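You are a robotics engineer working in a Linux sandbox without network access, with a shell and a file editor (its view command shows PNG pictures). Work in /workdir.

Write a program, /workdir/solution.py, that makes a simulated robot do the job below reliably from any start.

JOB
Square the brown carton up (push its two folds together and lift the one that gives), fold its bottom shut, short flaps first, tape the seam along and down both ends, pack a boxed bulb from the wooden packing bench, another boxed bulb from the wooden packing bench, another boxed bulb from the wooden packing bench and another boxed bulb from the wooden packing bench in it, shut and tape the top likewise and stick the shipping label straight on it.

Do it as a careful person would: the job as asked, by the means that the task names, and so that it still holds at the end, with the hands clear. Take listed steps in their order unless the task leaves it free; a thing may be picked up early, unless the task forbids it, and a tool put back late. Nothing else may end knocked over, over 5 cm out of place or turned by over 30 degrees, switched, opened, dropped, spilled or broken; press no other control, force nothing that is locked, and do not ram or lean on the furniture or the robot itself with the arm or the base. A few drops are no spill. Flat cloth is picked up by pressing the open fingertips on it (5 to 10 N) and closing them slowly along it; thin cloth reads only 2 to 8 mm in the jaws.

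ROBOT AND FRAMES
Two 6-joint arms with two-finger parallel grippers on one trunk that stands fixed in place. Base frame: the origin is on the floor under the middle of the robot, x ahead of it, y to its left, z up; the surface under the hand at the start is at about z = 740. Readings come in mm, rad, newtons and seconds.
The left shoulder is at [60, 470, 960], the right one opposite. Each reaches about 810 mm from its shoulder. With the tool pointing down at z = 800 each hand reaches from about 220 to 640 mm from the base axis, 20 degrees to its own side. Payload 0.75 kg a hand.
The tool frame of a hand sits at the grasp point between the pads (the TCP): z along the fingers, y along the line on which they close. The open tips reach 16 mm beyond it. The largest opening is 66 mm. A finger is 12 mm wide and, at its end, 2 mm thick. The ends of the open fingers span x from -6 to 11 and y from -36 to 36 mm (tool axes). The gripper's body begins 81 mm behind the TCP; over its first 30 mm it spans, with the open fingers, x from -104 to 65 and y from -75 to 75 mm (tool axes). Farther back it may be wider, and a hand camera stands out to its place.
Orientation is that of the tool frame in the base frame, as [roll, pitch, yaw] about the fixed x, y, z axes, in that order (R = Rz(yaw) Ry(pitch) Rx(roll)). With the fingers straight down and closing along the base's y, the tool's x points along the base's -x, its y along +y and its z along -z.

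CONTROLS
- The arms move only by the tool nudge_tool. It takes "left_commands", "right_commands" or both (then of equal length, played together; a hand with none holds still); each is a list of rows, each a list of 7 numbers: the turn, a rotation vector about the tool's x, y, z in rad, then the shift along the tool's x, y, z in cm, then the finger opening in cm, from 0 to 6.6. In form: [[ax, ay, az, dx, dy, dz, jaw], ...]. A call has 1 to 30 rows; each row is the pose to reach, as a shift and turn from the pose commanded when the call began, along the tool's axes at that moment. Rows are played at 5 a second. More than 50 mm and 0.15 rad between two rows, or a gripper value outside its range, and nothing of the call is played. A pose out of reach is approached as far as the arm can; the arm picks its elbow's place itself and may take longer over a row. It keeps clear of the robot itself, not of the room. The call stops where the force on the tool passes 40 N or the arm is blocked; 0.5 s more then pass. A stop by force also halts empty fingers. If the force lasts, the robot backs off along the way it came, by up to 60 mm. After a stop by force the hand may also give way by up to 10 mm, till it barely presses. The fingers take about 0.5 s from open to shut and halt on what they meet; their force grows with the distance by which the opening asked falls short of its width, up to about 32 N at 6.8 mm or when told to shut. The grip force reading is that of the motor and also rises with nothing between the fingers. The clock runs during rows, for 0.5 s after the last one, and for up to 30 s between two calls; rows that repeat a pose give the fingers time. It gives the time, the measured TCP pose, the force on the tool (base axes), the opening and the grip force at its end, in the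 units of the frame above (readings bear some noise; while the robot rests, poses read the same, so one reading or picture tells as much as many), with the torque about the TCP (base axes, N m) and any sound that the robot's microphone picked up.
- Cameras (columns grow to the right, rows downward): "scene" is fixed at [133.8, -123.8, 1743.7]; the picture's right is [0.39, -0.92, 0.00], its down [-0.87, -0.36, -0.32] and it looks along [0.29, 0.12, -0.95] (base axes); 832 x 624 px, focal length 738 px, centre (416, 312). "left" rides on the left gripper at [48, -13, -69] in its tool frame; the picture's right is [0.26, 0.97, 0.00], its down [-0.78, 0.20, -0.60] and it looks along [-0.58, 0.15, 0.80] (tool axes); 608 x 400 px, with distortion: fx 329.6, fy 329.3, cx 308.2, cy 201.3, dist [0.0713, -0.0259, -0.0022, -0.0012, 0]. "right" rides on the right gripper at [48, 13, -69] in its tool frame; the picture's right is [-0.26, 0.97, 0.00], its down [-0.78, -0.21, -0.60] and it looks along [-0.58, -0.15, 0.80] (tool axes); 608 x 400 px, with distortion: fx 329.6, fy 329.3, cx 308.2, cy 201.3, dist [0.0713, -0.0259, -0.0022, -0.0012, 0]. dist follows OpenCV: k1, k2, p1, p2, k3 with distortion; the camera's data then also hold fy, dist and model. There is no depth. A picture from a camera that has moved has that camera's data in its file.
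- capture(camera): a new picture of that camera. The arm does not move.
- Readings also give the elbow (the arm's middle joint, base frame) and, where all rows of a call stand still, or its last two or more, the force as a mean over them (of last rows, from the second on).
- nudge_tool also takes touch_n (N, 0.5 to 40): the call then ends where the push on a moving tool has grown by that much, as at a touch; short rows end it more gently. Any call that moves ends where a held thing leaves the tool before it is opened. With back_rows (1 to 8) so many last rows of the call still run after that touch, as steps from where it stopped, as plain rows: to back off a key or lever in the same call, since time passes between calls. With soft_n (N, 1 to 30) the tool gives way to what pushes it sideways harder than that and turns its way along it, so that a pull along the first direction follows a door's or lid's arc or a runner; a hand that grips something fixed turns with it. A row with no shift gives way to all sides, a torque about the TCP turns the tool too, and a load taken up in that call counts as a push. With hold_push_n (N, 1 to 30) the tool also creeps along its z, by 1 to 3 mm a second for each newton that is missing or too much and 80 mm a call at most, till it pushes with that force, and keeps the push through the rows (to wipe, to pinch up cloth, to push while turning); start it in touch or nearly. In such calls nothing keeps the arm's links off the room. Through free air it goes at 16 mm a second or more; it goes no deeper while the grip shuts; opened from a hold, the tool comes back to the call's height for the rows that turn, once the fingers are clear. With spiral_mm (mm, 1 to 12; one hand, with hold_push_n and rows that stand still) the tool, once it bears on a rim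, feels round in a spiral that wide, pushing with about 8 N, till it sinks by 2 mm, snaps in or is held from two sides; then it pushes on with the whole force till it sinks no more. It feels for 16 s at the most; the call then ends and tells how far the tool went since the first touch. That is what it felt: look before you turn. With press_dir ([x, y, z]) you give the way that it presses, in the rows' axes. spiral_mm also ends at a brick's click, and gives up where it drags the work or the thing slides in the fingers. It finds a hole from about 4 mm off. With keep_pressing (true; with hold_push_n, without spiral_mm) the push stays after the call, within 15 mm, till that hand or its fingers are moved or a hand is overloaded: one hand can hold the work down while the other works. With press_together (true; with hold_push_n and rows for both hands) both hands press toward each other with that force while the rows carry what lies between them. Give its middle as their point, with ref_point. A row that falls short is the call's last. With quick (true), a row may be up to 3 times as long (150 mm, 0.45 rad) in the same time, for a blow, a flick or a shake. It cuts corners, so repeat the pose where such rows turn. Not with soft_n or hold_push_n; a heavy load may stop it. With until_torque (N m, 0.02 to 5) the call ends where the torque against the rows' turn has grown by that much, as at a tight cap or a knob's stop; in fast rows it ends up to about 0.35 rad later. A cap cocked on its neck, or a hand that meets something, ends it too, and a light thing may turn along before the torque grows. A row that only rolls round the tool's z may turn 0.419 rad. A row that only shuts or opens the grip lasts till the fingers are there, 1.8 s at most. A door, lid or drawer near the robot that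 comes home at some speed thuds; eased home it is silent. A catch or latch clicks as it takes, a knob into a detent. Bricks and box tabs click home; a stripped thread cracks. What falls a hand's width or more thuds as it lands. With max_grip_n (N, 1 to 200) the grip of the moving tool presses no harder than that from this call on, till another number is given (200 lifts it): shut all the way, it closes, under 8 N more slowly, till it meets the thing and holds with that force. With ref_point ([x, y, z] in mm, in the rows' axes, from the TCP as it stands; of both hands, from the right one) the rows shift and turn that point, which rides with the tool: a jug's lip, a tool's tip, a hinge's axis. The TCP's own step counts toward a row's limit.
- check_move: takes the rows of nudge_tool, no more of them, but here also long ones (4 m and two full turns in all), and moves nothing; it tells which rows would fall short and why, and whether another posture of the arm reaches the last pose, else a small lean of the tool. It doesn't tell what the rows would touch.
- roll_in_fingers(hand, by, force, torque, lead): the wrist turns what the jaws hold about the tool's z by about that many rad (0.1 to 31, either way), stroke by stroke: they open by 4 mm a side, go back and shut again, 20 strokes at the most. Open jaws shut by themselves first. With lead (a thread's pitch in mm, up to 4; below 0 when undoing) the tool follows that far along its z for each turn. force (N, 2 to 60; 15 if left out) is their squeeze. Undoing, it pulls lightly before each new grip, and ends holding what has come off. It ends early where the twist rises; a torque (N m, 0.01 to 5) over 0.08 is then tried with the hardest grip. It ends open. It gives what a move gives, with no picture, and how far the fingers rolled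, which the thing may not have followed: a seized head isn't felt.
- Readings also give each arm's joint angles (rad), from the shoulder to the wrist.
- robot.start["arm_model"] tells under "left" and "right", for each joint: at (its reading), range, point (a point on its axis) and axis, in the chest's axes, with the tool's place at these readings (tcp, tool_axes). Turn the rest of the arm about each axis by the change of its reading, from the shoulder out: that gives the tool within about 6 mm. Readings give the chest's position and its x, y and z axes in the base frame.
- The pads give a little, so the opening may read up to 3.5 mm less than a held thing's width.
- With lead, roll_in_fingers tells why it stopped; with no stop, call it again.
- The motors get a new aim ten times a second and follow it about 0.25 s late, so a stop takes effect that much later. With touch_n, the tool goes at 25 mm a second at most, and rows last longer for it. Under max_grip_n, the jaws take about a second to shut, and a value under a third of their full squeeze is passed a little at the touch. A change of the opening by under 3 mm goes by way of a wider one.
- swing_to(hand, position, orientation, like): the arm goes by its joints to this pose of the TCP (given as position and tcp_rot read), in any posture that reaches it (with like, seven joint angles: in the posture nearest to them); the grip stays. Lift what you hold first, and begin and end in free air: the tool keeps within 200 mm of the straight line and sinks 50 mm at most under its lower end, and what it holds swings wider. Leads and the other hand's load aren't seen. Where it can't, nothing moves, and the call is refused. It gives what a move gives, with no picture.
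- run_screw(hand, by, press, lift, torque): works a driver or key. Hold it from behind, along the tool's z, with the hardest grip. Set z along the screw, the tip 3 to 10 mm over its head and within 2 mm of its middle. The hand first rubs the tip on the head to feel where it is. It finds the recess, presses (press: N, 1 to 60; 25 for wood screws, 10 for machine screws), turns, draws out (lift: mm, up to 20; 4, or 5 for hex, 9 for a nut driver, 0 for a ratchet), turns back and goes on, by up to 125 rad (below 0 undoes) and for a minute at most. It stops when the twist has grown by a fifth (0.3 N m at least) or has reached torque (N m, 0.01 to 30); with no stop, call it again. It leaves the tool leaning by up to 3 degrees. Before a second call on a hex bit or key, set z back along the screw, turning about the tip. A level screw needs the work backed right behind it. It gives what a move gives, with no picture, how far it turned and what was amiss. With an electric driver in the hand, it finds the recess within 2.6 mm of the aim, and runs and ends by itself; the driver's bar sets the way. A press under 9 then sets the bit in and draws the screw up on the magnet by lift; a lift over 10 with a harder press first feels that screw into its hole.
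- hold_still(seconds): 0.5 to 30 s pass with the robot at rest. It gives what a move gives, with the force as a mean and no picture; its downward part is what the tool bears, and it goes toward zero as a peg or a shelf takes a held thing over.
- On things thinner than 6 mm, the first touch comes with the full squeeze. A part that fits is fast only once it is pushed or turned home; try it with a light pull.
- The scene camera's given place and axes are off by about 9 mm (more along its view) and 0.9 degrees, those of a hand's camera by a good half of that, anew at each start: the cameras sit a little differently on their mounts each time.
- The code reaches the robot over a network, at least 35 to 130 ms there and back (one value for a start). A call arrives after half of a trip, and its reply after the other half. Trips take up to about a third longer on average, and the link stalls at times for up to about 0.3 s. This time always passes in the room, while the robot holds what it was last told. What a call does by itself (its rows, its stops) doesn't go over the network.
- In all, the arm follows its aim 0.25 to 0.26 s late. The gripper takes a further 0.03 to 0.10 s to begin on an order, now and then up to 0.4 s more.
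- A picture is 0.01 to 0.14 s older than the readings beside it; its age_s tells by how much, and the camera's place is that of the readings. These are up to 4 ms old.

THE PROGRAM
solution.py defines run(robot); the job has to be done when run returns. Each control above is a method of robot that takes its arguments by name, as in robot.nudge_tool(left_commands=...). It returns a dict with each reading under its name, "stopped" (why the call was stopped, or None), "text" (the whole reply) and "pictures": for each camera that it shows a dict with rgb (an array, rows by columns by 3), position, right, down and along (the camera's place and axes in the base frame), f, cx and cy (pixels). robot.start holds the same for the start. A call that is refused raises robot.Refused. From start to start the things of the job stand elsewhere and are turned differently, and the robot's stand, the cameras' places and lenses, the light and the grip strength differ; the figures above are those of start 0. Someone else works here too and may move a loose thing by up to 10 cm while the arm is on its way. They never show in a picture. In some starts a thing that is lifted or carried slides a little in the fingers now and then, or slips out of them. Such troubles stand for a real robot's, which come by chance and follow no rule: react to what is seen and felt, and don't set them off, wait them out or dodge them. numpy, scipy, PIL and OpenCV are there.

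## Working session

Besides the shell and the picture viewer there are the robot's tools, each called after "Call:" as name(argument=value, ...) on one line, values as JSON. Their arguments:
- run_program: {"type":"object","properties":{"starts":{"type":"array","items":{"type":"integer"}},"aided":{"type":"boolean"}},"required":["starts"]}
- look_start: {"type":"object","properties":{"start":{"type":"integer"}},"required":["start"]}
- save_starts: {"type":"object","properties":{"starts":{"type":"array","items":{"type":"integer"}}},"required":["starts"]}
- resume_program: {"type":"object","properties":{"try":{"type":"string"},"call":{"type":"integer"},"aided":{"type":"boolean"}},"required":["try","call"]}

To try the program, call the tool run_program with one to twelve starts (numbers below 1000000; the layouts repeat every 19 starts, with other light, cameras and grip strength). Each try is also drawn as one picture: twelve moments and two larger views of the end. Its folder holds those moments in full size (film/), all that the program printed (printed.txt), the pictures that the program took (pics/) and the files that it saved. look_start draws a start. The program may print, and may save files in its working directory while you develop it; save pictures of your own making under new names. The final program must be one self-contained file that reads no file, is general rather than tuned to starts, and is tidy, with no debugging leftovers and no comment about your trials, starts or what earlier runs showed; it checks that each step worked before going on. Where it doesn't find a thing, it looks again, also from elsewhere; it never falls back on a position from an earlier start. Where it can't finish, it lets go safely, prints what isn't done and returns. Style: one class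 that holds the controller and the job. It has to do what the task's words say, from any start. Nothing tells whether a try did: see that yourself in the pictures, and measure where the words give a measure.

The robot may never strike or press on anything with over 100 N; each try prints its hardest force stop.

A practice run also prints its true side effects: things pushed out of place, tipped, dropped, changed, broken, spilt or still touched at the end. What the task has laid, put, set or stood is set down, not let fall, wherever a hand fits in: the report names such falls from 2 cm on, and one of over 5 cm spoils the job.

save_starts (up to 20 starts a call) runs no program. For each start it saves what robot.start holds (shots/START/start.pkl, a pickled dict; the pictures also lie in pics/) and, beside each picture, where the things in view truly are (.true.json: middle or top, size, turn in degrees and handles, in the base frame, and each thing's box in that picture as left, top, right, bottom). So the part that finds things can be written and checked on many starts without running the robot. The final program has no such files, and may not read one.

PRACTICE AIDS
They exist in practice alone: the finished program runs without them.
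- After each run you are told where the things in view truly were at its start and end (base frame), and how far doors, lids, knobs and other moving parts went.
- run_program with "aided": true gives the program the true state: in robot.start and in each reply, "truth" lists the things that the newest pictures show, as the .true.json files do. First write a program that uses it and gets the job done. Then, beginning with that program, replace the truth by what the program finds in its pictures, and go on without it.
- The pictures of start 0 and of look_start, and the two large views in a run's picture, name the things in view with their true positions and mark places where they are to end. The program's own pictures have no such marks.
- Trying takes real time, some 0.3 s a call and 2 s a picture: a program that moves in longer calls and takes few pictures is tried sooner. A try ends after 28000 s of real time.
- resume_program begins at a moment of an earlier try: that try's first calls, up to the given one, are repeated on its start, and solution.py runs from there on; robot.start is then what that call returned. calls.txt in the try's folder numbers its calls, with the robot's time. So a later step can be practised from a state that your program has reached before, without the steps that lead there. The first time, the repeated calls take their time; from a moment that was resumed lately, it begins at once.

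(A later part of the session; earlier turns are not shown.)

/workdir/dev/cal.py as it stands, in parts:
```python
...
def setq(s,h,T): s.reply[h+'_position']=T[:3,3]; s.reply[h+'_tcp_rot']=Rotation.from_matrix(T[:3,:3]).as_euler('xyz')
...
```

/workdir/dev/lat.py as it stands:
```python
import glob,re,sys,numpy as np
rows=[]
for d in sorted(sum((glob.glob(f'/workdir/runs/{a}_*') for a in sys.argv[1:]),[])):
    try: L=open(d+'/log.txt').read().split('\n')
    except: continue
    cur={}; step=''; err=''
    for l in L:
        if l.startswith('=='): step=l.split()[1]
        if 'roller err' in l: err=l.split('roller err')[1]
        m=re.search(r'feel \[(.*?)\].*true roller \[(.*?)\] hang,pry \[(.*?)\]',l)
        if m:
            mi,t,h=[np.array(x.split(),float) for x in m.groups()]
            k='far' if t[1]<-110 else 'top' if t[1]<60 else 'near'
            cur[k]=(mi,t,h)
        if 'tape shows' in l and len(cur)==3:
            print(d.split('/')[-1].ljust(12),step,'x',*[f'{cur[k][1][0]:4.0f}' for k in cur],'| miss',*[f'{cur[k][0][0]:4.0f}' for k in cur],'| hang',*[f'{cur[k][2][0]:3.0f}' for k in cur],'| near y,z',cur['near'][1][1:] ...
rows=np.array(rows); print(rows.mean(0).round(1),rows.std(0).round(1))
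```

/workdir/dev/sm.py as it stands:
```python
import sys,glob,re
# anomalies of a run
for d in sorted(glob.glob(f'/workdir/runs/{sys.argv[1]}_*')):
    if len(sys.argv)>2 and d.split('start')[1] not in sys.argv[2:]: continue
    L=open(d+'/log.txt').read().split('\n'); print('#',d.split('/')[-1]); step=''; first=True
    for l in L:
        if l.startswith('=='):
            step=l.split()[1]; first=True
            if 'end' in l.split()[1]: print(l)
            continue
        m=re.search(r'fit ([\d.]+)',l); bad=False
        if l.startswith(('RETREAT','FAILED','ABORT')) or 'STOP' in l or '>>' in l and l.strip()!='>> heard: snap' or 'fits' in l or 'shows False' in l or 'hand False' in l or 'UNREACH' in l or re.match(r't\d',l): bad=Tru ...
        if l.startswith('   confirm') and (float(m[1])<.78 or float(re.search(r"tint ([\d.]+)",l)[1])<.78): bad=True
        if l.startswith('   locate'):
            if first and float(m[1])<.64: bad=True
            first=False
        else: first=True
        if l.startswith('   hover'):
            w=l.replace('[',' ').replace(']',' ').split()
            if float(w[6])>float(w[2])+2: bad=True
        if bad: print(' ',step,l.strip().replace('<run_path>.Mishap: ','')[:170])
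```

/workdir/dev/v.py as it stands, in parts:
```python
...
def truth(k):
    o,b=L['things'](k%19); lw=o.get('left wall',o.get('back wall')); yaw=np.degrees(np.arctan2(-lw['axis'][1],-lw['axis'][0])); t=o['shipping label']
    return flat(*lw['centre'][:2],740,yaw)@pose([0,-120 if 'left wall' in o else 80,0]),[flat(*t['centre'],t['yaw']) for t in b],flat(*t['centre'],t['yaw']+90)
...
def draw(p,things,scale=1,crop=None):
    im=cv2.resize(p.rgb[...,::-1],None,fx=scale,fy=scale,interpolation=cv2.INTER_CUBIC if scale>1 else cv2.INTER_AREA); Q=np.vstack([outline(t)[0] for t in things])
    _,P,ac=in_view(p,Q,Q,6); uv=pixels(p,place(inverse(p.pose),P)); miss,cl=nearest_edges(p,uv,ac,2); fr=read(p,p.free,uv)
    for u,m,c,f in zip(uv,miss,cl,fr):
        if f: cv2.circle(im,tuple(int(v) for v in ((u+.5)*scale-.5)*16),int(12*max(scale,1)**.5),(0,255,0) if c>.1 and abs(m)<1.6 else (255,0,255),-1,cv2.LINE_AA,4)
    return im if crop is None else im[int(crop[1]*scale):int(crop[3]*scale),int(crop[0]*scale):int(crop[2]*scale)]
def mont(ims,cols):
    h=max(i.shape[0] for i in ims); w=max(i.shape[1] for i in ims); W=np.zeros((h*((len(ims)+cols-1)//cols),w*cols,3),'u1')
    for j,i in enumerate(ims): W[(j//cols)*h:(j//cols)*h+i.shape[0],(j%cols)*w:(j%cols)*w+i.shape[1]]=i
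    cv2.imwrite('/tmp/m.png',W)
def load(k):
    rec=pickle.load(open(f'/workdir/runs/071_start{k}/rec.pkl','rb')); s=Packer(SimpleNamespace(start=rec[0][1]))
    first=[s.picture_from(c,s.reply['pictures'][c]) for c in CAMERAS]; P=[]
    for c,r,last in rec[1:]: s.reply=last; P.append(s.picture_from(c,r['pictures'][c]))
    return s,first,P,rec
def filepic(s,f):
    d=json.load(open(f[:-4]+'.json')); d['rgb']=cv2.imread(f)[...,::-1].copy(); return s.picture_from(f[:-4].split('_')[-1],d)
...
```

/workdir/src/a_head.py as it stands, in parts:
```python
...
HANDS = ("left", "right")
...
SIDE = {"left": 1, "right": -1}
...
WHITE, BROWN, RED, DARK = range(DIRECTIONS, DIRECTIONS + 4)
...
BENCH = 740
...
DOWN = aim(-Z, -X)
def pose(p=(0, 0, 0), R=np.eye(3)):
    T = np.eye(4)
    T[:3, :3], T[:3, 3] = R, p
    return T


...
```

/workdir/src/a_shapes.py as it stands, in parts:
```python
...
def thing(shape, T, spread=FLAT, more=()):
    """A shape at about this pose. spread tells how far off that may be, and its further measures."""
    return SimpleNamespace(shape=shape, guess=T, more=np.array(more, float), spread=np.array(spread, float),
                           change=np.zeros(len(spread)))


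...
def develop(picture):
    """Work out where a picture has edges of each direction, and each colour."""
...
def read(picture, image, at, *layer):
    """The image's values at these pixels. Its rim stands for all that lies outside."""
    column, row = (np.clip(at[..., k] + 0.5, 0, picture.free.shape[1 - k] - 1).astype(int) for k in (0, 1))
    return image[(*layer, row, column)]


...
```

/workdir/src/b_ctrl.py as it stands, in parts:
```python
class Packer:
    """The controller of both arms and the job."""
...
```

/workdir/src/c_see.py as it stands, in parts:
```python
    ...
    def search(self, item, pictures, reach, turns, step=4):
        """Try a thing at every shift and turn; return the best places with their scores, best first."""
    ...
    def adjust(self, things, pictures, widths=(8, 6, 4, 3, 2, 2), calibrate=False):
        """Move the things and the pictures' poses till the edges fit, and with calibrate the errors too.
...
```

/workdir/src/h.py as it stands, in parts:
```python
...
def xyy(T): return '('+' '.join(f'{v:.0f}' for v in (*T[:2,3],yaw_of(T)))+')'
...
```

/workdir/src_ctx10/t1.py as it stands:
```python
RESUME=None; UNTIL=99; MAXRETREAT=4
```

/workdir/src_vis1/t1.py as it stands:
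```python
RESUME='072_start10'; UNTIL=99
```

```bash
cd /workdir; python3 dev/sm.py 091 | sed "s/the force on the tool passed.*//; s/'move:[0-9]*', //g; s/'follow:[0-9]*', //; s/'play:[0-9]*'//g" | cut -c1-150; python3 dev/lat.py 091
```

```text
# 091_start19
  0 fits [97 100 100 94 97 92 95]
  3 t182.5 set_down:1007 l [303 76 857] e[-118 -264 1] F[-3 1 0] j30.4
  3 STOP stopped in row 3 (left hand): the held thing left the tool; the commanded pose is now the measured one
  3 RETREAT the arm was stopped ['set_aside:1023', 'set_down:1007', 'swing:614', , ]
  10 tape shows False
  10 RETREAT the pictures show that it did not work []
  10 >> heard: snap, rip
  22 >> heard: snap, rip, rip
  22 >> heard: snap, rip, snap, rip, snap, rip, snap
  23 gun in hand False 0.6 hang 68.0 at [-218.   34.  -11.]
  23 gun in hand False 0.6 hang 68.0 at [-218.   34.  -11.]
  23 RETREAT the tape gun was not in its place []
== end 1774.0
# 091_start20
  0 fits [98 100 100 96 94 93 97]
  3 RETREAT the bulb is not in the fingers ['set_aside:1022', 'pick_bulb:1818', 'pick_bulb:990', 'check_bulb:997']
  10 confirm gun_s (728 -604 30) d [ 1.1 -1.6] 0.1 fit 0.76 85 tint 1.0 [76 76 76]
  10 t699.5 put_gun_back:1439 r [450 -625 1017] e[26 43 6] F[1 0 0] j0.0
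  10 STOP stopped in row 26 (right hand): the held thing left the tool; the commanded pose is now the measured one
  10 RETREAT the arm was stopped ['tape:1462', 'put_gun_back:1439', 'swing:614', , ]
  22 RETREAT a pose is out of reach ['tape:1459', 'fetch_gun:1333', 'take_gun:1293', 'swing:612']
  22 RETREAT a pose is out of reach ['tape:1459', 'fetch_gun:1333', 'take_gun:1293', 'swing:612']
  22 RETREAT a pose is out of reach ['tape:1459', 'fetch_gun:1333', 'take_gun:1293', 'swing:612']
  22 RETREAT a pose is out of reach ['tape:1459', 'fetch_gun:1333', 'take_gun:1293', 'swing:612']
  22 RETREAT a pose is out of reach ['tape:1459', 'fetch_gun:1333', 'take_gun:1293', 'swing:612']
  22 FAILED tape the top
# 091_start22
  0 fits [99 100 99 97 96 97 98]
  10 tape shows False
  10 RETREAT the pictures show that it did not work []
  10 tape shows False
  10 RETREAT the pictures show that it did not work []
  10 tape shows False
  10 RETREAT the pictures show that it did not work []
  10 tape shows False
  10 RETREAT the pictures show that it did not work []
  22 >> heard: snap, rip
  22 >> heard: snap, rip, rip
  22 >> heard: snap, rip
  22 >> heard: snap, rip, snap
== end 2293.7
# 091_start24
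  0 fits [99 96 86 97 97 94 95]
  10 tape shows False
  10 RETREAT the pictures show that it did not work []
== end 1655.5
# 091_start26
  0 fits [97 100 96 96 89 96 96]
  5 t250.9 square:1108 l [359 102 753] e[1 1 0] F[2 -1 -1] j0.0 | r [328 -331 758] e[-2 -16 1] F[0 1 1] j0.0
  5 STOP stopped in row 9 (right hand): 
  5 RETREAT the arm was stopped ['square:1108', 'together:606', , ]
  5 t288.6 square:1108 l [366 130 753] e[1 -1 0] F[1 -1 0] j0.0 | r [329 -300 757] e[-3 -15 0] F[1 0 0] j0.0
  5 STOP stopped in row 9 (right hand): 
  5 RETREAT the arm was stopped ['square:1108', 'together:606', , ]
  10 gun in hand False 0.57 hang 68.0 at [-218.   34.  -11.]
  10 gun in hand False 0.55 hang 68.0 at [-218.   34.  -11.]
  10 gun in hand False 0.59 hang 68.0 at [-218.   34.  -11.]
  10 gun in hand False 0.59 hang 68.0 at [-218.   34.  -11.]
  10 gun in hand False 0.6 hang 68.0 at [-218.   34.  -11.]
  10 gun in hand False 0.56 hang 68.0 at [-218.   34.  -11.]
  10 RETREAT the tape gun is not to be seen in the fingers ['tape:1459', 'fetch_gun:1334', 'settle_gun:1328']
  10 gun in hand False 0.59 hang 68.0 at [-218.   34.  -11.]
  10 t926.9 roll:1380 r [476 -306 1202] e[1 -3 4] F[1 1 1] j7.6
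  10 STOP stopped in row 11 (right hand): the held thing left the tool; the commanded pose is now the measured one
  10 RETREAT the arm was stopped ['tape:1461', 'run_tape:1431', 'roll:1380', , ]
  10 locate carton (426 -298 86) z 876 d [56 -79] [0 0 90 90 90 90] fit 0.32 1246
  10 RETREAT a pose is out of reach ['bring:1579', 'shift_carton:1169', 'carry:1153', 'swing:612']
  10 RETREAT a pose is out of reach ['bring:1579', 'shift_carton:1169', 'carry:1153', 'swing:612']
  10 RETREAT a pose is out of reach ['bring:1579', 'shift_carton:1169', 'carry:1153', 'swing:612']
  10 FAILED tape the bottom
# 091_start29
  0 fits [98 99 100 97 96 94 91]
  4 t221.3 pick_bulb:988 l [311 171 802] e[9 0 21] F[2 0 4] j66.0
  4 STOP stopped in row 3 (left hand): the force on the tool changed by as much as was asked; the commanded pose now lies on the row's line, as far al
  4 RETREAT the arm was stopped ['set_aside:1022', 'pick_bulb:1818', 'pick_bulb:988', , ]
  10 t549.6 settle_gun:1317 r [384 -559 1007] e[-3 -5 -10] F[0 0 -1] j0.0
  10 STOP stopped in row 12 (right hand): the held thing left the tool; the commanded pose is now the measured one
  10 RETREAT the arm was stopped ['tape:1459', 'fetch_gun:1334', 'settle_gun:1317', 'swing:614', , ]
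  10 >> slid
  10 tape shows False
  10 RETREAT the pictures show that it did not work []
  10 RETREAT the tape gun is out of reach ['tape:1459', 'fetch_gun:1333', 'take_gun:1293', 'gun_arc:1288']
  10 tape shows False
  10 RETREAT the tape gun is out of reach ['tape:1459', 'fetch_gun:1333', 'take_gun:1293', 'gun_arc:1288']
  10 tape shows False
  10 RETREAT the tape gun is out of reach ['tape:1459', 'fetch_gun:1333', 'take_gun:1293', 'gun_arc:1288']
  10 FAILED tape the bottom
# 091_start30
  0 fits [48 99 81 97 90 96 94]
  0 RETREAT the pictures do not agree ['survey:803']
  0 fits [34 97 80 95 88 95 94]
  0 RETREAT the pictures do not agree ['survey:803']
  0 fits [45 99 81 97 90 94 95]
  0 RETREAT the pictures do not agree ['survey:803']
  0 fits [45 100 77 96 85 92 86]
  0 RETREAT the pictures do not agree ['survey:803']
  0 fits [35 100 77 95 89 87 91]
  0 RETREAT the pictures do not agree ['survey:803']
  0 FAILED find the things
# 091_start31
  0 fits [97 100 81 96 95 96 95]
  16 t871.7 pick_bulb:992 l [362 300 856] e[0 0 0] F[1 -1 -1] j29.5
  16 STOP stopped in row 4 (left hand): the held thing left the tool; the commanded pose is now the measured one
  16 RETREAT the arm was stopped ['pack_bulb:1039', 'pick_bulb:1818', 'pick_bulb:992', , ]
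  22 >> heard: snap, rip, rip
  23 RETREAT the tape gun was not in its place []
== end 1570.2
# 091_start33
  0 fits [98 99 100 93 98 96 94]
  10 >> heard: snap, rip
  23 confirm gun_s (649 -665 -23) d [ 0.5 -0. ] 0.2 fit 0.73 91 tint 1.0 [73 71 63]
  23 RETREAT the tape gun was not in its place []
  24 confirm label (648 159 0) d [19.4 -5.2] 0.4 fit 0.61 31 tint 0.11 [41 48 61]
  24 RETREAT it is not where it was ['put_label_on:1522', 'take_label:1480', 'confirm:1781', 'confirm:838']
  24 confirm label (635 156 -1) d [ 5.5 -7.5] -0.7 fit 0.59 32 tint 0.29 [59 50 58]
  24 RETREAT it is not where it was ['put_label_on:1522', 'take_label:1480', 'confirm:1781', 'confirm:838']
  24 confirm label (649 178 -2) d [19.4 14.2] -1.6 fit 0.46 26 tint 0.05 [38 30 46]
  24 RETREAT it is not where it was ['put_label_on:1522', 'take_label:1480', 'confirm:1781', 'confirm:838']
  24 confirm label (648 159 -2) d [18.4 -4. ] -2.1 fit 0.62 32 tint 0.21 [55 52 62]
  24 RETREAT it is not where it was ['put_label_on:1522', 'take_label:1480', 'confirm:1781', 'confirm:838']
  24 confirm label (648 160 -1) d [18.7 -4.2] -1.0 fit 0.68 31 tint 0.18 [45 61 68]
  24 RETREAT it is not where it was ['put_label_on:1522', 'take_label:1480', 'confirm:1781', 'confirm:838']
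  24 FAILED stick the label on
# 091_start34
  0 fits [98 100 100 97 96 95 93]
  10 confirm gun_s (571 -578 5) d [1.8 1.5] -0.0 fit 0.74 85 tint 1.0 [72 74 74]
  10 RETREAT the tape gun sits badly in the fingers ['tape:1459', 'fetch_gun:1339']
  10 t848.3 settle_gun:1317 r [383 -555 1020] e[1 -1 4] F[1 0 0] j0.0
  10 STOP stopped in row 30 (right hand): the held thing left the tool; the commanded pose is now the measured one
  10 RETREAT the arm was stopped ['tape:1459', 'fetch_gun:1334', 'settle_gun:1317', 'swing:614', , ]
  10 RETREAT the tape gun is not to be seen ['tape:1459', 'fetch_gun:1333', 'find_gun:1801', 'find_gun:903']
  10 RETREAT the tape gun is not to be seen ['tape:1459', 'fetch_gun:1333', 'find_gun:1801', 'find_gun:903']
  10 RETREAT the tape gun is not to be seen ['tape:1459', 'fetch_gun:1333', 'find_gun:1801', 'find_gun:903']
  10 FAILED tape the bottom
091_start19  10 x    4    9   -1 | miss   -0   -2    3 | hang  75  75  72 | near y,z [70. 68.] far z 0.0  [-3.8  0.8 -0.4] False
091_start19  10 x    0    4   -1 | miss   -1   -2    0 | hang  78  78  77 | near y,z [135.  28.] far z 0.0  [-1.   1.1 -2.3] True
091_start19  22 x    3    1    8 | miss   -2   -3    1 | hang  70  68  70 | near y,z [132.  33.] far z -2.0  [-1.8  1.  -3.4] True
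091_start20  10 x    2    6    3 | miss   -2   -2    0 | hang  75  74  75 | near y,z [137.  27.] far z 0.0  [ 0.2  0.4 -1.4] True
091_start22  10 x    6   10    5 | miss   -2   -2    2 | hang  74  74  73 | near y,z [70. 68.] far z -4.0  [-0.5 -6.7 -0. ] False
091_start22  10 x    6   12    5 | miss   -2   -2    2 | hang  74  74  73 | near y,z [70. 68.] far z -3.0  [-0.5 -6.6 -1. ] False
091_start22  10 x    8   11    4 | miss   -1   -2    2 | hang  73  73  71 | near y,z [68. 68.] far z 0.0  [-0.8 -6.4 -0.4] False
091_start22  10 x    8   12    7 | miss   -2   -2    2 | hang  74  74  74 | near y,z [68. 69.] far z -3.0  [-1.2 -5.7  0.2] False
091_start22  10 x    6   12    3 | miss   -1   -2    2 | hang  72  72  71 | near y,z [141.  26.] far z 0.0  [ 0.7 -5.6 -1.1] True
091_start22  22 x    7    7   13 | miss   -2   -2    0 | hang  72  71  74 | near y,z [135.  31.] far z -4.0  [-2.5 -5.1 -0.6] True
091_start24  10 x    7    3    2 | miss   -2   -2   -0 | hang  75  73  74 | near y,z [139.  34.] far z 4.0  [-0.5 -7.7  1.3] True
091_start24  22 x    5    6    4 | miss   -3   -2    1 | hang  75  74  75 | near y,z [137.  34.] far z 2.0  [-1.3 -7.8 -0.2] True
091_start29  10 x    4  -37 -107 | miss   -2    3    3 | hang  75  68  52 | near y,z [82. 27.] far z -6.0  [-13.3 -20.1  -7.1] False
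091_start31  10 x    2    1    1 | miss   -0   -2    0 | hang  76  74  75 | near y,z [133.  33.] far z 4.0  [-1.6  0.7 -0.7] True
091_start31  22 x    3    4    4 | miss   -2   -3    2 | hang  76  75  76 | near y,z [134.  27.] far z -9.0  [-1.8 -0.9 -0.1] True
091_start33  10 x    4    1    6 | miss    1   -1    2 | hang  66  65  67 | near y,z [138.  30.] far z 2.0  [-4.4 -1.  -0.6] True
091_start33  22 x    0   -2    8 | miss    1   -1    4 | hang  67  65  69 | near y,z [138.  28.] far z 1.0  [-5.  -2.1 -0.2] True
[ 4.4  3.5 -2.1] [ 2.5 11.  26.4]
```

```bash
cd /workdir; cat > /tmp/x.py <<'E'
exec(open('/workdir/dev/cal.py').read().split('def one')[0])
R=sys.argv[1]; k=int(R.split('start')[1]); st=dict(pickle.load(open(f'/workdir/shots/{k%19}/start.pkl','rb'))); s=Packer(SimpleNamespace(start=st))
for h in HANDS: setq(s,h,pose([300,420*SIDE[h],1000],DOWN))
F=sorted(glob.glob(f'/workdir/runs/{R}/pics/*.png'))[3:22]
p=develop(filepic(s,F[0])); b,bl,l=truth(k)
it=thing(blank_shape,pose((410,-230,BENCH))); r=s.search(it,[p],(120,200),np.arange(-36,37,1.5)); print([(round(a),xyy(T)) for a,T in r[:3]],xyy(b))
t=thing(blank_shape,b); print(s.search(t,[p],(16,16),[-1,0,1])[0][0]); s.adjust([t],[p]); print(t.fit)
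br=np.dstack([(p.layers[c]>0)*255 for c in (WHITE,BROWN,RED)]).astype('u1')
mont([draw(p,[thing(blank_shape,r[0][1])]),br],2)
E
python3 /tmp/x.py 091_start30
```

```text
[(29, array([ 402. , -370. ,   22.5])), (28, array([ 406., -370.,   21.])), (28, array([ 398. , -370. ,   22.5]))] [ 386.6 -199.2   16.3]
23.96
0.5306122448979592
```

View /tmp/m.png

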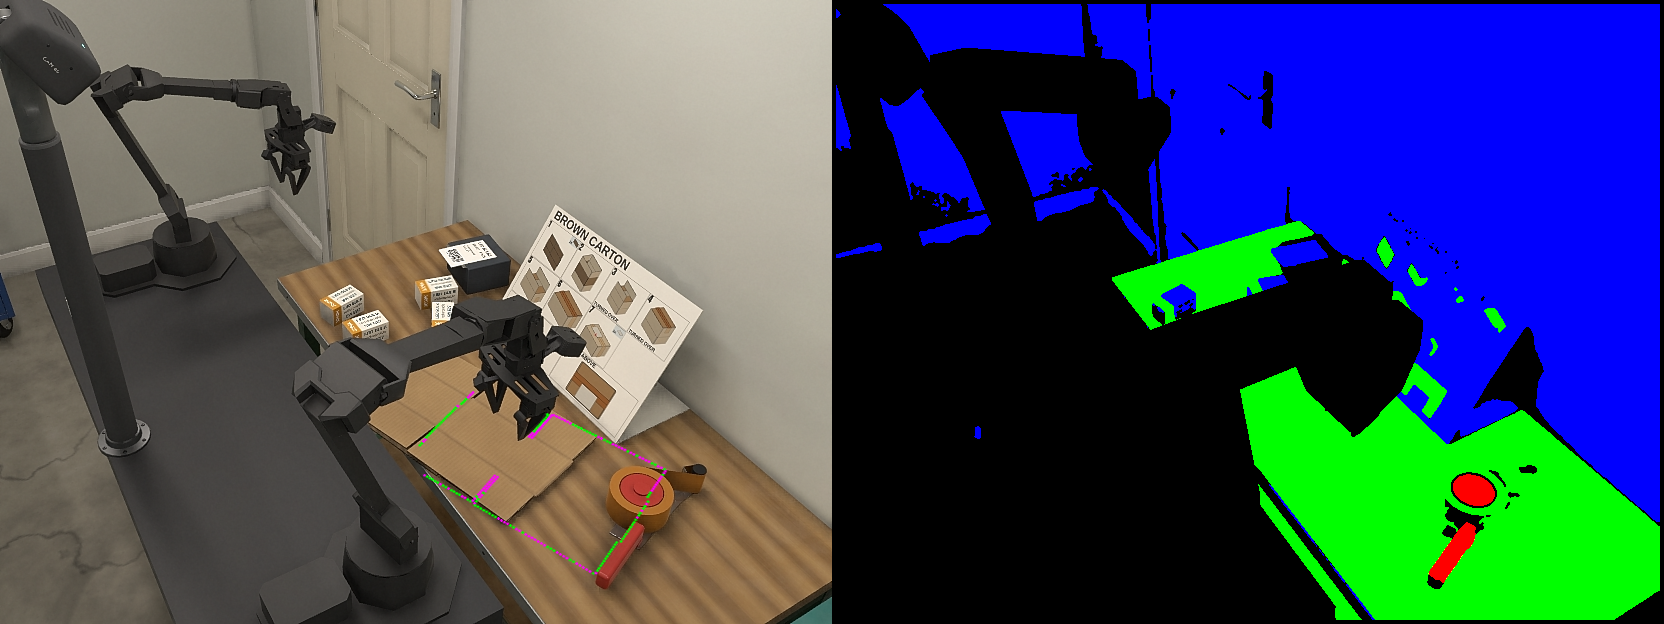

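```bash
cd /workdir; python3 dev/m.py 091_start30 3 0.6 - 36 70; python3 - <<'E'
import glob,json
o=set()
for f in sorted(glob.glob('/workdir/runs/0[789]*/pics/000_scene.json')+glob.glob('/workdir/shots/*/pics/000_scene.json')):
    d=json.load(open(f)); k=f.split('/')[3].split('start')[-1]
    if d['position'][2]<2500 and int(k) not in o: o.add(int(k)); print(k,[round(x) for x in d['position']],end='; ')
E
```

```text
(998, 374)
1 [48, -159, 1718]; 11 [-42, -35, 2079]; 14 [-1, -301, 2028]; 16 [27, -1046, 1697]; 17 [195, -409, 1716]; 6 [76, -787, 1411]; 9 [137, 86, 1695]; 10 [153, -8, 1748]; 0 [134, -124, 1744]; 3 [78, -82, 1712]; 12 [184, -2, 1735]; 13 [149, -8, 1782]; 15 [-114, -150, 2005]; 18 [128, -127, 1737]; 2 [169, -278, 1744]; 25 [152, -192, 1755]; 35 [135, -378, 1736]; 4 [4, -111, 2047]; 5 [95, -95, 1751]; 7 [146, -207, 1741]; 8 [164, -59, 1719]; 19 [10, -114, 2065]; 20 [4, -13, 2062]; 22 [183, -27, 1763]; 24 [-50, -244, 2056]; 26 [147, -38, 1750]; 29 [-79, 95, 2038]; 30 [-313, -1163, 1932]; 31 [165, -178, 1740]; 33 [26, -128, 2060]; 34 [102, -98, 1711]; 
```

View /tmp/m.png

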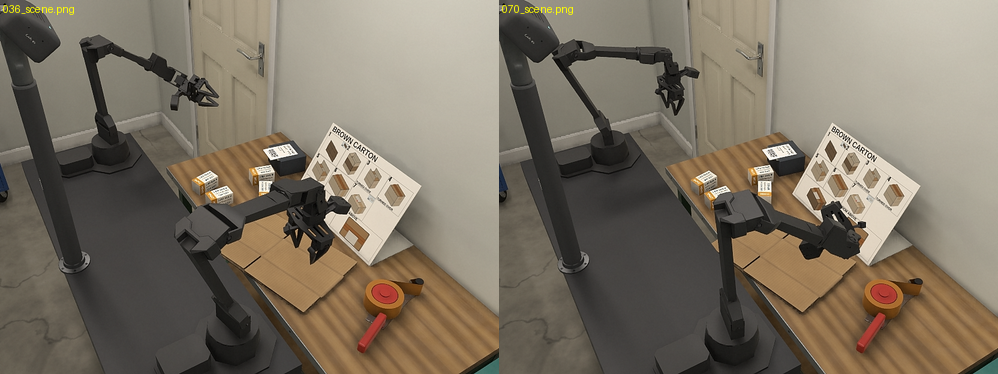

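```bash
cd /workdir; grep -n "label\[" runs/091_start33/log.txt | cut -c1-140 | head -5; grep -n "^==" runs/091_start33/log.txt | awk '{printf "%s%s ",$1,$2}'; echo; sed -n '/label\[63/,+3p' runs/091_start33/log.txt | head -8 | cut -c1-150; grep -B8 -m1 "label\[63" runs/091_start33/log.txt | cut -c1-150; ls runs/091_start33/pics/*.png | tail -32 | xargs -n1 basename | tr '\n' ' '
```

```text
2:   T: bbf=0 btf=0 carton[440 -90 742]y-90t0 fbf=0 label[625 165 815]y-90t0 lbf=0
28:   T: dl=0 label[634 165 833]y-90t0
1:==0 9:==1 14:==2 19:==3 24:==4 30:==5 40:==6 45:==7 50:==8 55:==9 60:==10 95:==11 104:==12 109:==13 110:==14 115:==15 122:==16 129:==17 136:==18 143:==19 148:==20 153:==21 158:==22 189:==23 203:==24 
   T: dl=0 label[634 165 833]y-90t0
   confirm bulb_ (512 385 91) d [-2.7  5.4] 0.7 fit 1.0 21 tint 0.96 [100 100 68]
== 5 square the carton up 220.5
   hover likeliest:1795 47 [0 0] far 47 [0 0]
   confirm bulb_ (357 120 3) d [-0.  -0.1] -0.3 fit 1.0 25 tint 0.93 [100 100 100]
   grip left 47.2 6.7
   held bulb [-4 -6 2] tilt 0 miss [0 0 0]
   confirm bulb_ (441 384 91) d [-0.8  3.5] 0.8 fit 1.0 24 tint 0.96 [100 100 100]
== 4 move the bulbs out of the way 189.2
   confirm bulb_ (540 110 78) d [ 0.9 -0.3] -0.0 fit 0.97 31 tint 0.84 [97 64 63]
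   grip left 51.4 7.1
   held bulb [-2 -5 1] tilt 1 miss [-3 4 0]
   T: dl=0 label[634 165 833]y-90t0
653_right.png 663_left.png 664_left.png 671_left.png 672_left.png 674_right.png 694_right.png 697_left.png 707_left.png 708_right.png 709_scene.png 712_left.png 713_scene.png 716_left.png 726_left.png 727_right.png 728_scene.png 731_left.png 732_scene.png 735_left.png 745_left.png 746_right.png 747_scene.png 750_left.png 751_scene.png 754_left.png 764_left.png 765_right.png 766_scene.png 769_left.png 770_scene.png 773_left.png 
```

```bash
cd /workdir; ls runs/091_start33/pics/*.png | xargs -n1 basename | awk -F_ '$1>110 && $1<150' | tr '\n' ' '; python3 dev/m.py 091_start33 2 0.8 150,60,700,420 127 697 712 713; python3 dev/m.py 091_start33 2 0.8 150,60,700,420 130 697 712 713
```

```text
113_left.png 123_left.png 127_left.png 132_left.png 142_left.png 146_left.png (972, 640)
(972, 640)
```

View /tmp/m.png

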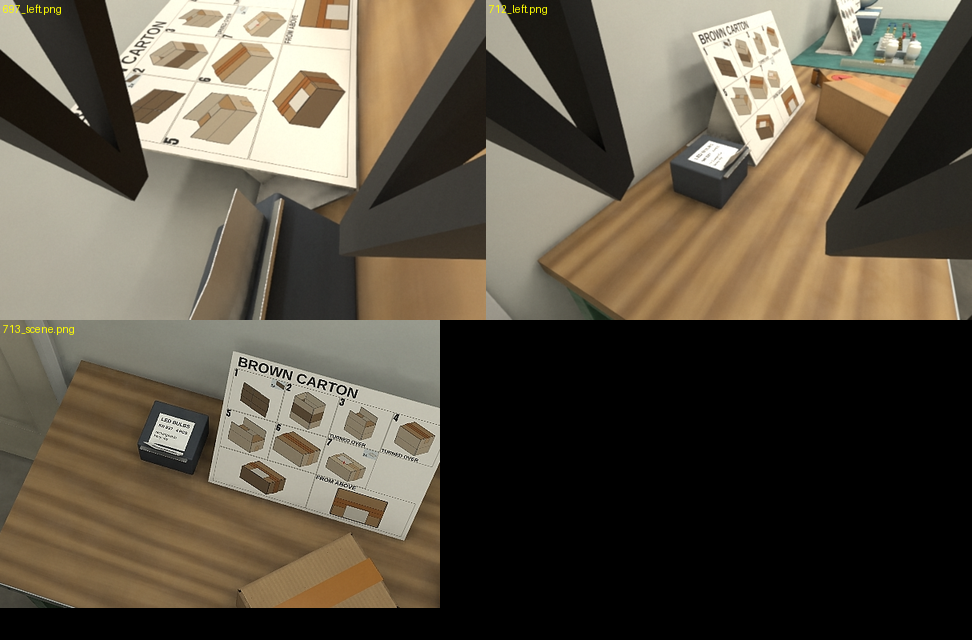

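```bash
cd /workdir/src; wc -l *.py; cat b.sh; cat t1.py; cat z_run.py
```

```text
   250 a_head.py
   231 a_shapes.py
   153 b_ctrl.py
   304 c_see.py
   328 d_job.py
   197 f_tape.py
    55 g_label.py
   135 g_main.py
   201 h.py
     1 t1.py
    19 t2.py
    11 t3.py
    18 t4.py
     4 z_run.py
  1907 total
#!/bin/bash
cd /workdir/src; cat a_head.py $(ls a_[i-z]*.py 2>/dev/null) b_ctrl.py $(ls c_*.py 2>/dev/null) d_job.py f_tape.py $(ls g_*.py 2>/dev/null) h.py "$@" > ../solution.py; python3 -m py_compile ../solution.py
RESUME=None; UNTIL=99; MAXRETREAT=7


def run(robot):
    Packer(robot).run()
```

```bash
cd /workdir/src; cat f_tape.py
```

```text
    # ------------------------------------------------------------------ the tape gun

    def gun_arc(self, lying):
        """Tool poses that raise the lying gun's handle about its nose, lift it off and draw it near.

        The nose is first dragged nearer where the arm would not reach, and the hand is twisted a
        little against the handle where the wrist would be at its stop.
        """
        overturned = lying[2, 2] < 0
        nose, grip = pose([ROLLER_RADIUS, 0, 29 if overturned else -29]), place(self.held, 9 * Z)
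        for drag in range(0, 181, 30):
            guns = [lying @ pose(-drag * X * (angle != 0)) @ nose @ pose(R=turn(Y, angle)) @ inverse(nose)
                    for angle in np.linspace(0, self.hang() - 180 * overturned, 8)]
            points = [place(gun, grip) + 9 * Z for gun in guns]
            points += [points[-1] + 28 * Z, [self.near_edge + 175, min(points[-1][1], -560), points[-1][2] + 30]]
            for twist in sorted(range(-14, 15), key=abs):
                R = (lying @ gun_grasp(180 * overturned))[:3, :3] @ turn(Z, twist)
                arc = [pose(p, R) for p in points]
                angles = [solve("right", T, 0.07) for T in arc]
                if all(q is not None and q[2] > 0.75 for q in angles) and np.ptp([q[5] for q in angles]) < 1:
                    return arc
        raise Mishap("the tape gun is out of reach")

    def take_gun(self, gun, loose):
        """Take the gun by its handle and raise it. It is carried low, in case it slips."""
        self.held = gun_grasp(GUN_HANG) if gun[2, 2] > 0 else gun_grasp(180 - GUN_HANG, 0, -11)
        self.swing({"right": shifted(self.gun_arc(gun)[0] @ pose(R=turn(Y, 25)), 130 * Z)}, OPEN)
        gun = self.confirm(gun_thing(gun, np.divide(KNOWN, 3)), "right", [0])
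        arc = self.gun_arc(gun)
        self.move("right", goal(shifted(arc[0], 90 * Z), jaw=50), arc[0], speed=80)
        if not 14 < self.grip("right", 0, loose) < 28:
            raise Mishap("the tape gun is not in the fingers")
        if self.gun_home is None:
            self.gun_home = gun
        self.load["right"] = GUN_WEIGHT / 2, np.zeros(3)
        self.move("right", *arc[1:-2], speed=80)
        self.grip("right", 0, FIRM_GRIP)
        self.load["right"] = GUN_WEIGHT, place(inverse(self.held), GUN_MASS_CENTRE)
        self.move("right", *arc[-2:], speed=100)

    def hang(self):
        return np.degrees(np.arctan2(self.held[0, 2], -self.held[2, 2]))

    def beside_carton(self):
        """Where the hanging gun has room to turn."""
        return pose([self.near_edge + 195, -550, BENCH + 50], self.upright_gun(0, 0, 90)[:3, :3])

    def settle_gun(self, room=0):
        """Show the gun to the left camera. One that hangs too steeply is let swivel back by its weight."""
        shown = pose([self.near_edge + 190, -520, BENCH + 50 + room], aim(turn(Z, -25) @ -X, -Z))
        self.swing({"right": shown @ gun_grasp(GUN_HANG)}, pace=0.7)
        for attempt in range(5):
            eye = np.array([230, -170, 1130]) + attempt % 2 * np.array([-20, -20, 20])
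            self.swing({"left": viewpoint("left", eye, place(shown, [-130, 50, 0]))}, OPEN)
            if self.measure_gun():
                if self.hang() < 77 or attempt > 2:
                    return
                self.swing({"right": shown @ gun_grasp(56 - 3 * attempt)}, pace=0.7)
                self.grip("right", 0, LOOSE_GRIPS[0])
                self.grip("right", 0, FIRM_GRIP)
                self.swing({"right": shown @ gun_grasp(GUN_HANG)}, pace=0.7)
        raise Mishap("the tape gun is not to be seen in the fingers")

    def fetch_gun(self):
        """Take up the gun ready for taping. One that sits badly in the fingers is laid down and taken anew."""
        for loose in LOOSE_GRIPS:
            self.take_gun(self.find_gun(), loose)
            self.settle_gun()
            along, _, across = place(self.held, 9 * Z)
            if 62 < self.hang() < 80 and abs(along + 218) < 25 and across < -6:
                return self.swing({"right": self.beside_carton() @ self.held}, pace=0.7)
            self.put_gun_back()
        raise Mishap("the tape gun sits badly in the fingers")

    def upright_gun(self, y, z, lean):
        """The gun with its roller at (y, z) in the carton's middle plane and its handle raised by lean.

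        It is aimed a little aside, against the way in which the wrist yields on the walls and on top.
        """
        aside = np.interp(z, [TOP - 10, TOP + ROLLER_RADIUS], [-3.5, 3.5])
        return self.carton @ pose([aside, y, z], aim(-X, -Y * cos(lean) - Z * sin(lean)))

    def roller(self, y, z, lean, force=(0, 0), play=0):
        """The goal that has the roller at (y, z) in the carton's middle plane, pushing with force.

        A push turns the handle to one end of its play (-1 or 1), so the hand turns ahead by as much.
        """
        gun = self.upright_gun(y, z, lean)
        T, wrench, jaw = goal(gun @ self.held, self.carton[:3, 1:3] @ force, point=gun[:3, 3])
        return pose(T[:3, 3], turn(gun[:3, 2], HANDLE_PLAY * play) @ T[:3, :3]), wrench, jaw

    def on_top(self, x, y, heading, camera, up=0, force=0):
        """The goal of the left hand with its open fingertips on the shut flaps."""
        back = cos(heading) * X + sin(heading) * Y
        R = aim(-back * cos(37) - Z * sin(37), camera * Z)
        return goal(self.carton @ tips_at([x, y, TOP + 3 + up], R), -force * Z, OPEN)

    def hold_flaps(self):
        """Press both long flaps down with the left hand's open fingertips astride the seam."""
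        self.swing({"left": self.on_top(0, 70, 90, -1, 150)[0]}, OPEN)
        self.unmoved()
        self.move("left", self.on_top(0, 70, 90, -1, 70), speed=120)
        self.press_down("left", partial(self.on_top, 0, 70, 90, -1), HOLD_PRESS)
        if self.miss("left")[2] > 12:
            raise Mishap("the flaps do not shut")
        self.folds[2:] = 90

    def run_tape(self):
        """Roll one strip up the far end, along the seam and down the near end."""
        end, low, r = HALF[1] + CARD / 2, TOP - TAPE_LEG, ROLLER_RADIUS
        on_far, on_top, on_near = ((WALL_PRESS, 0), -1), ((0, -TOP_PRESS), -1), ((-WALL_PRESS, 0), 1)

        def roll(*waypoints, speed=25, spin=0.15):
            self.move("right", *[self.roller(*waypoint) for waypoint in waypoints], speed=speed, spin=spin)

        def miss_at(y, z):
            wanted = place(self.carton, [0, y, z])
            return (place(self.tool("right") @ inverse(self.aimed("right")), wanted) - wanted) @ self.carton[:3, :3]

        def feel(*waypoint):
            """Press the roller on, and go by where it truly meets the carton from here on."""
            y, z, lean, (sideways, _), _ = waypoint
            for limit in (7, 5):
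                roll(waypoint, speed=26)
                miss = np.clip(miss_at(y, z)[1 if sideways else 2], -limit, limit)
                if sideways:
                    self.carton = self.carton @ pose(miss * Y)
                else:
                    self.held = pose(-miss / sin(lean) * X) @ self.held
                if abs(miss) < 2.5:
                    return

        roll((-end - 40, TOP - 15, 90), speed=120)
        roll((-end - 25, low, 92), speed=70)
        if self.gun_has_slid():
            self.move("right", shifted(self.beside_carton() @ self.held, 70 * Z), speed=120)
            raise Mishap("the tape gun has slid in the fingers")
        roll((-end - r, low, 92))
        feel(-end - r, low, 92, *on_far)
        roll((-end - r, TOP - 14, 90, *on_far), (-end - r, TOP - 2, 80, *on_far))
        roll((-end - r + 2, TOP + 8, 76, (4.5, -0.5), -1), (-end - 3, TOP + r + 2, 74, (1, -1), -1),
             (-end + 8, TOP + r + 1, 74, (1, -2), -1), speed=10)
        roll((-end + 9, TOP + r, 74, *on_top), (-end + 15, TOP + r, 64, *on_top), speed=10)
        roll((-70, TOP + r, 64, *on_top), speed=35)
        self.move("left", self.on_top(0, 70, 90, -1), self.on_top(0, 80, 90, -1, 75), speed=60)
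        self.swing({"left": self.on_top(68, 92, 35, 1, 65)[0]})
        self.move("left", self.on_top(56, 74, 35, 1, 15), speed=80)
        self.press_down("left", partial(self.on_top, 56, 74, 35, 1), HOLD_PRESS + 3)
        for y in (-40, 35):
            feel(y, TOP + r, 64, *on_top)
        roll((end - 15, TOP + r, 64, *on_top), speed=35)
        roll((end, TOP + r, 64, *on_top), (end + 6, TOP + r - 2, 64, (0, -4), -1), speed=8)
        for wider in (1, 8, 14):
            roll((end + r + 3 + wider, TOP + 2 - wider, 63, (0, 0), -1),
                 (end + r + 5 + wider, TOP - 8 - wider, 56, (0, 0), 0.3), speed=30, spin=0.25)
            roll((end + r + 1, TOP - 16 - wider, 54, (-1, 0), 0.5), (end + r, TOP - 21 - wider / 2, 52, *on_near), speed=12)
            if miss_at(end + r, TOP - 21)[2] < 14:
                break
        feel(end + r, TOP - 24, 50, *on_near)
        roll((end + r, TOP - 32, 43, *on_near), (end + r, low, 40, *on_near))
        roll((end + r, low, 60, (-4.5, 0), 1), spin=0.2)
        roll((end + r + 12, low, 62), (end + r + 10, TOP + r + 12, 76), speed=50, spin=0.3)
        self.move("left", self.on_top(56, 74, 35, 1), self.on_top(56, 74, 35, 1, 60), speed=60)
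        self.park("left")
        roll((-end - 35, TOP + r + 20, 76), speed=150)
        self.move("right", self.beside_carton() @ self.held)

    def put_gun_back(self):
        """Set the gun's nose down where it lay, then lower the handle about it."""
        if self.gun_has_slid():
            self.settle_gun(70)
        arc = self.gun_arc(self.gun_home)
        self.swing({"right": arc[-1]}, pace=0.7)
        self.move("right", arc[-2], speed=100)
        self.move("right", arc[-3], speed=50)
        self.grip("right", 0, LOOSE_GRIPS[0])
        self.load["right"] = GUN_WEIGHT / 2, np.zeros(3)
        self.move("right", *arc[-4::-1], speed=70)
        self.load["right"] = None
        self.grip("right", 50)
        self.move("right", shifted(arc[0], 130 * Z), speed=100)

    def tidy_gun(self):
        """See that the gun lies where it was taken from, and else lay it there again."""
        gun = self.find_gun()
        if np.greater(apart(*(T @ pose([-142, 51, 0]) for T in (gun, self.gun_home))), (35, 0.35)).any():
            self.take_gun(gun, LOOSE_GRIPS[0])
            self.settle_gun()
            self.put_gun_back()
            raise Mishap("the tape gun was not in its place")

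    def tape(self):
        self.fetch_gun()
        self.hold_flaps()
        self.run_tape()
        self.put_gun_back()
```

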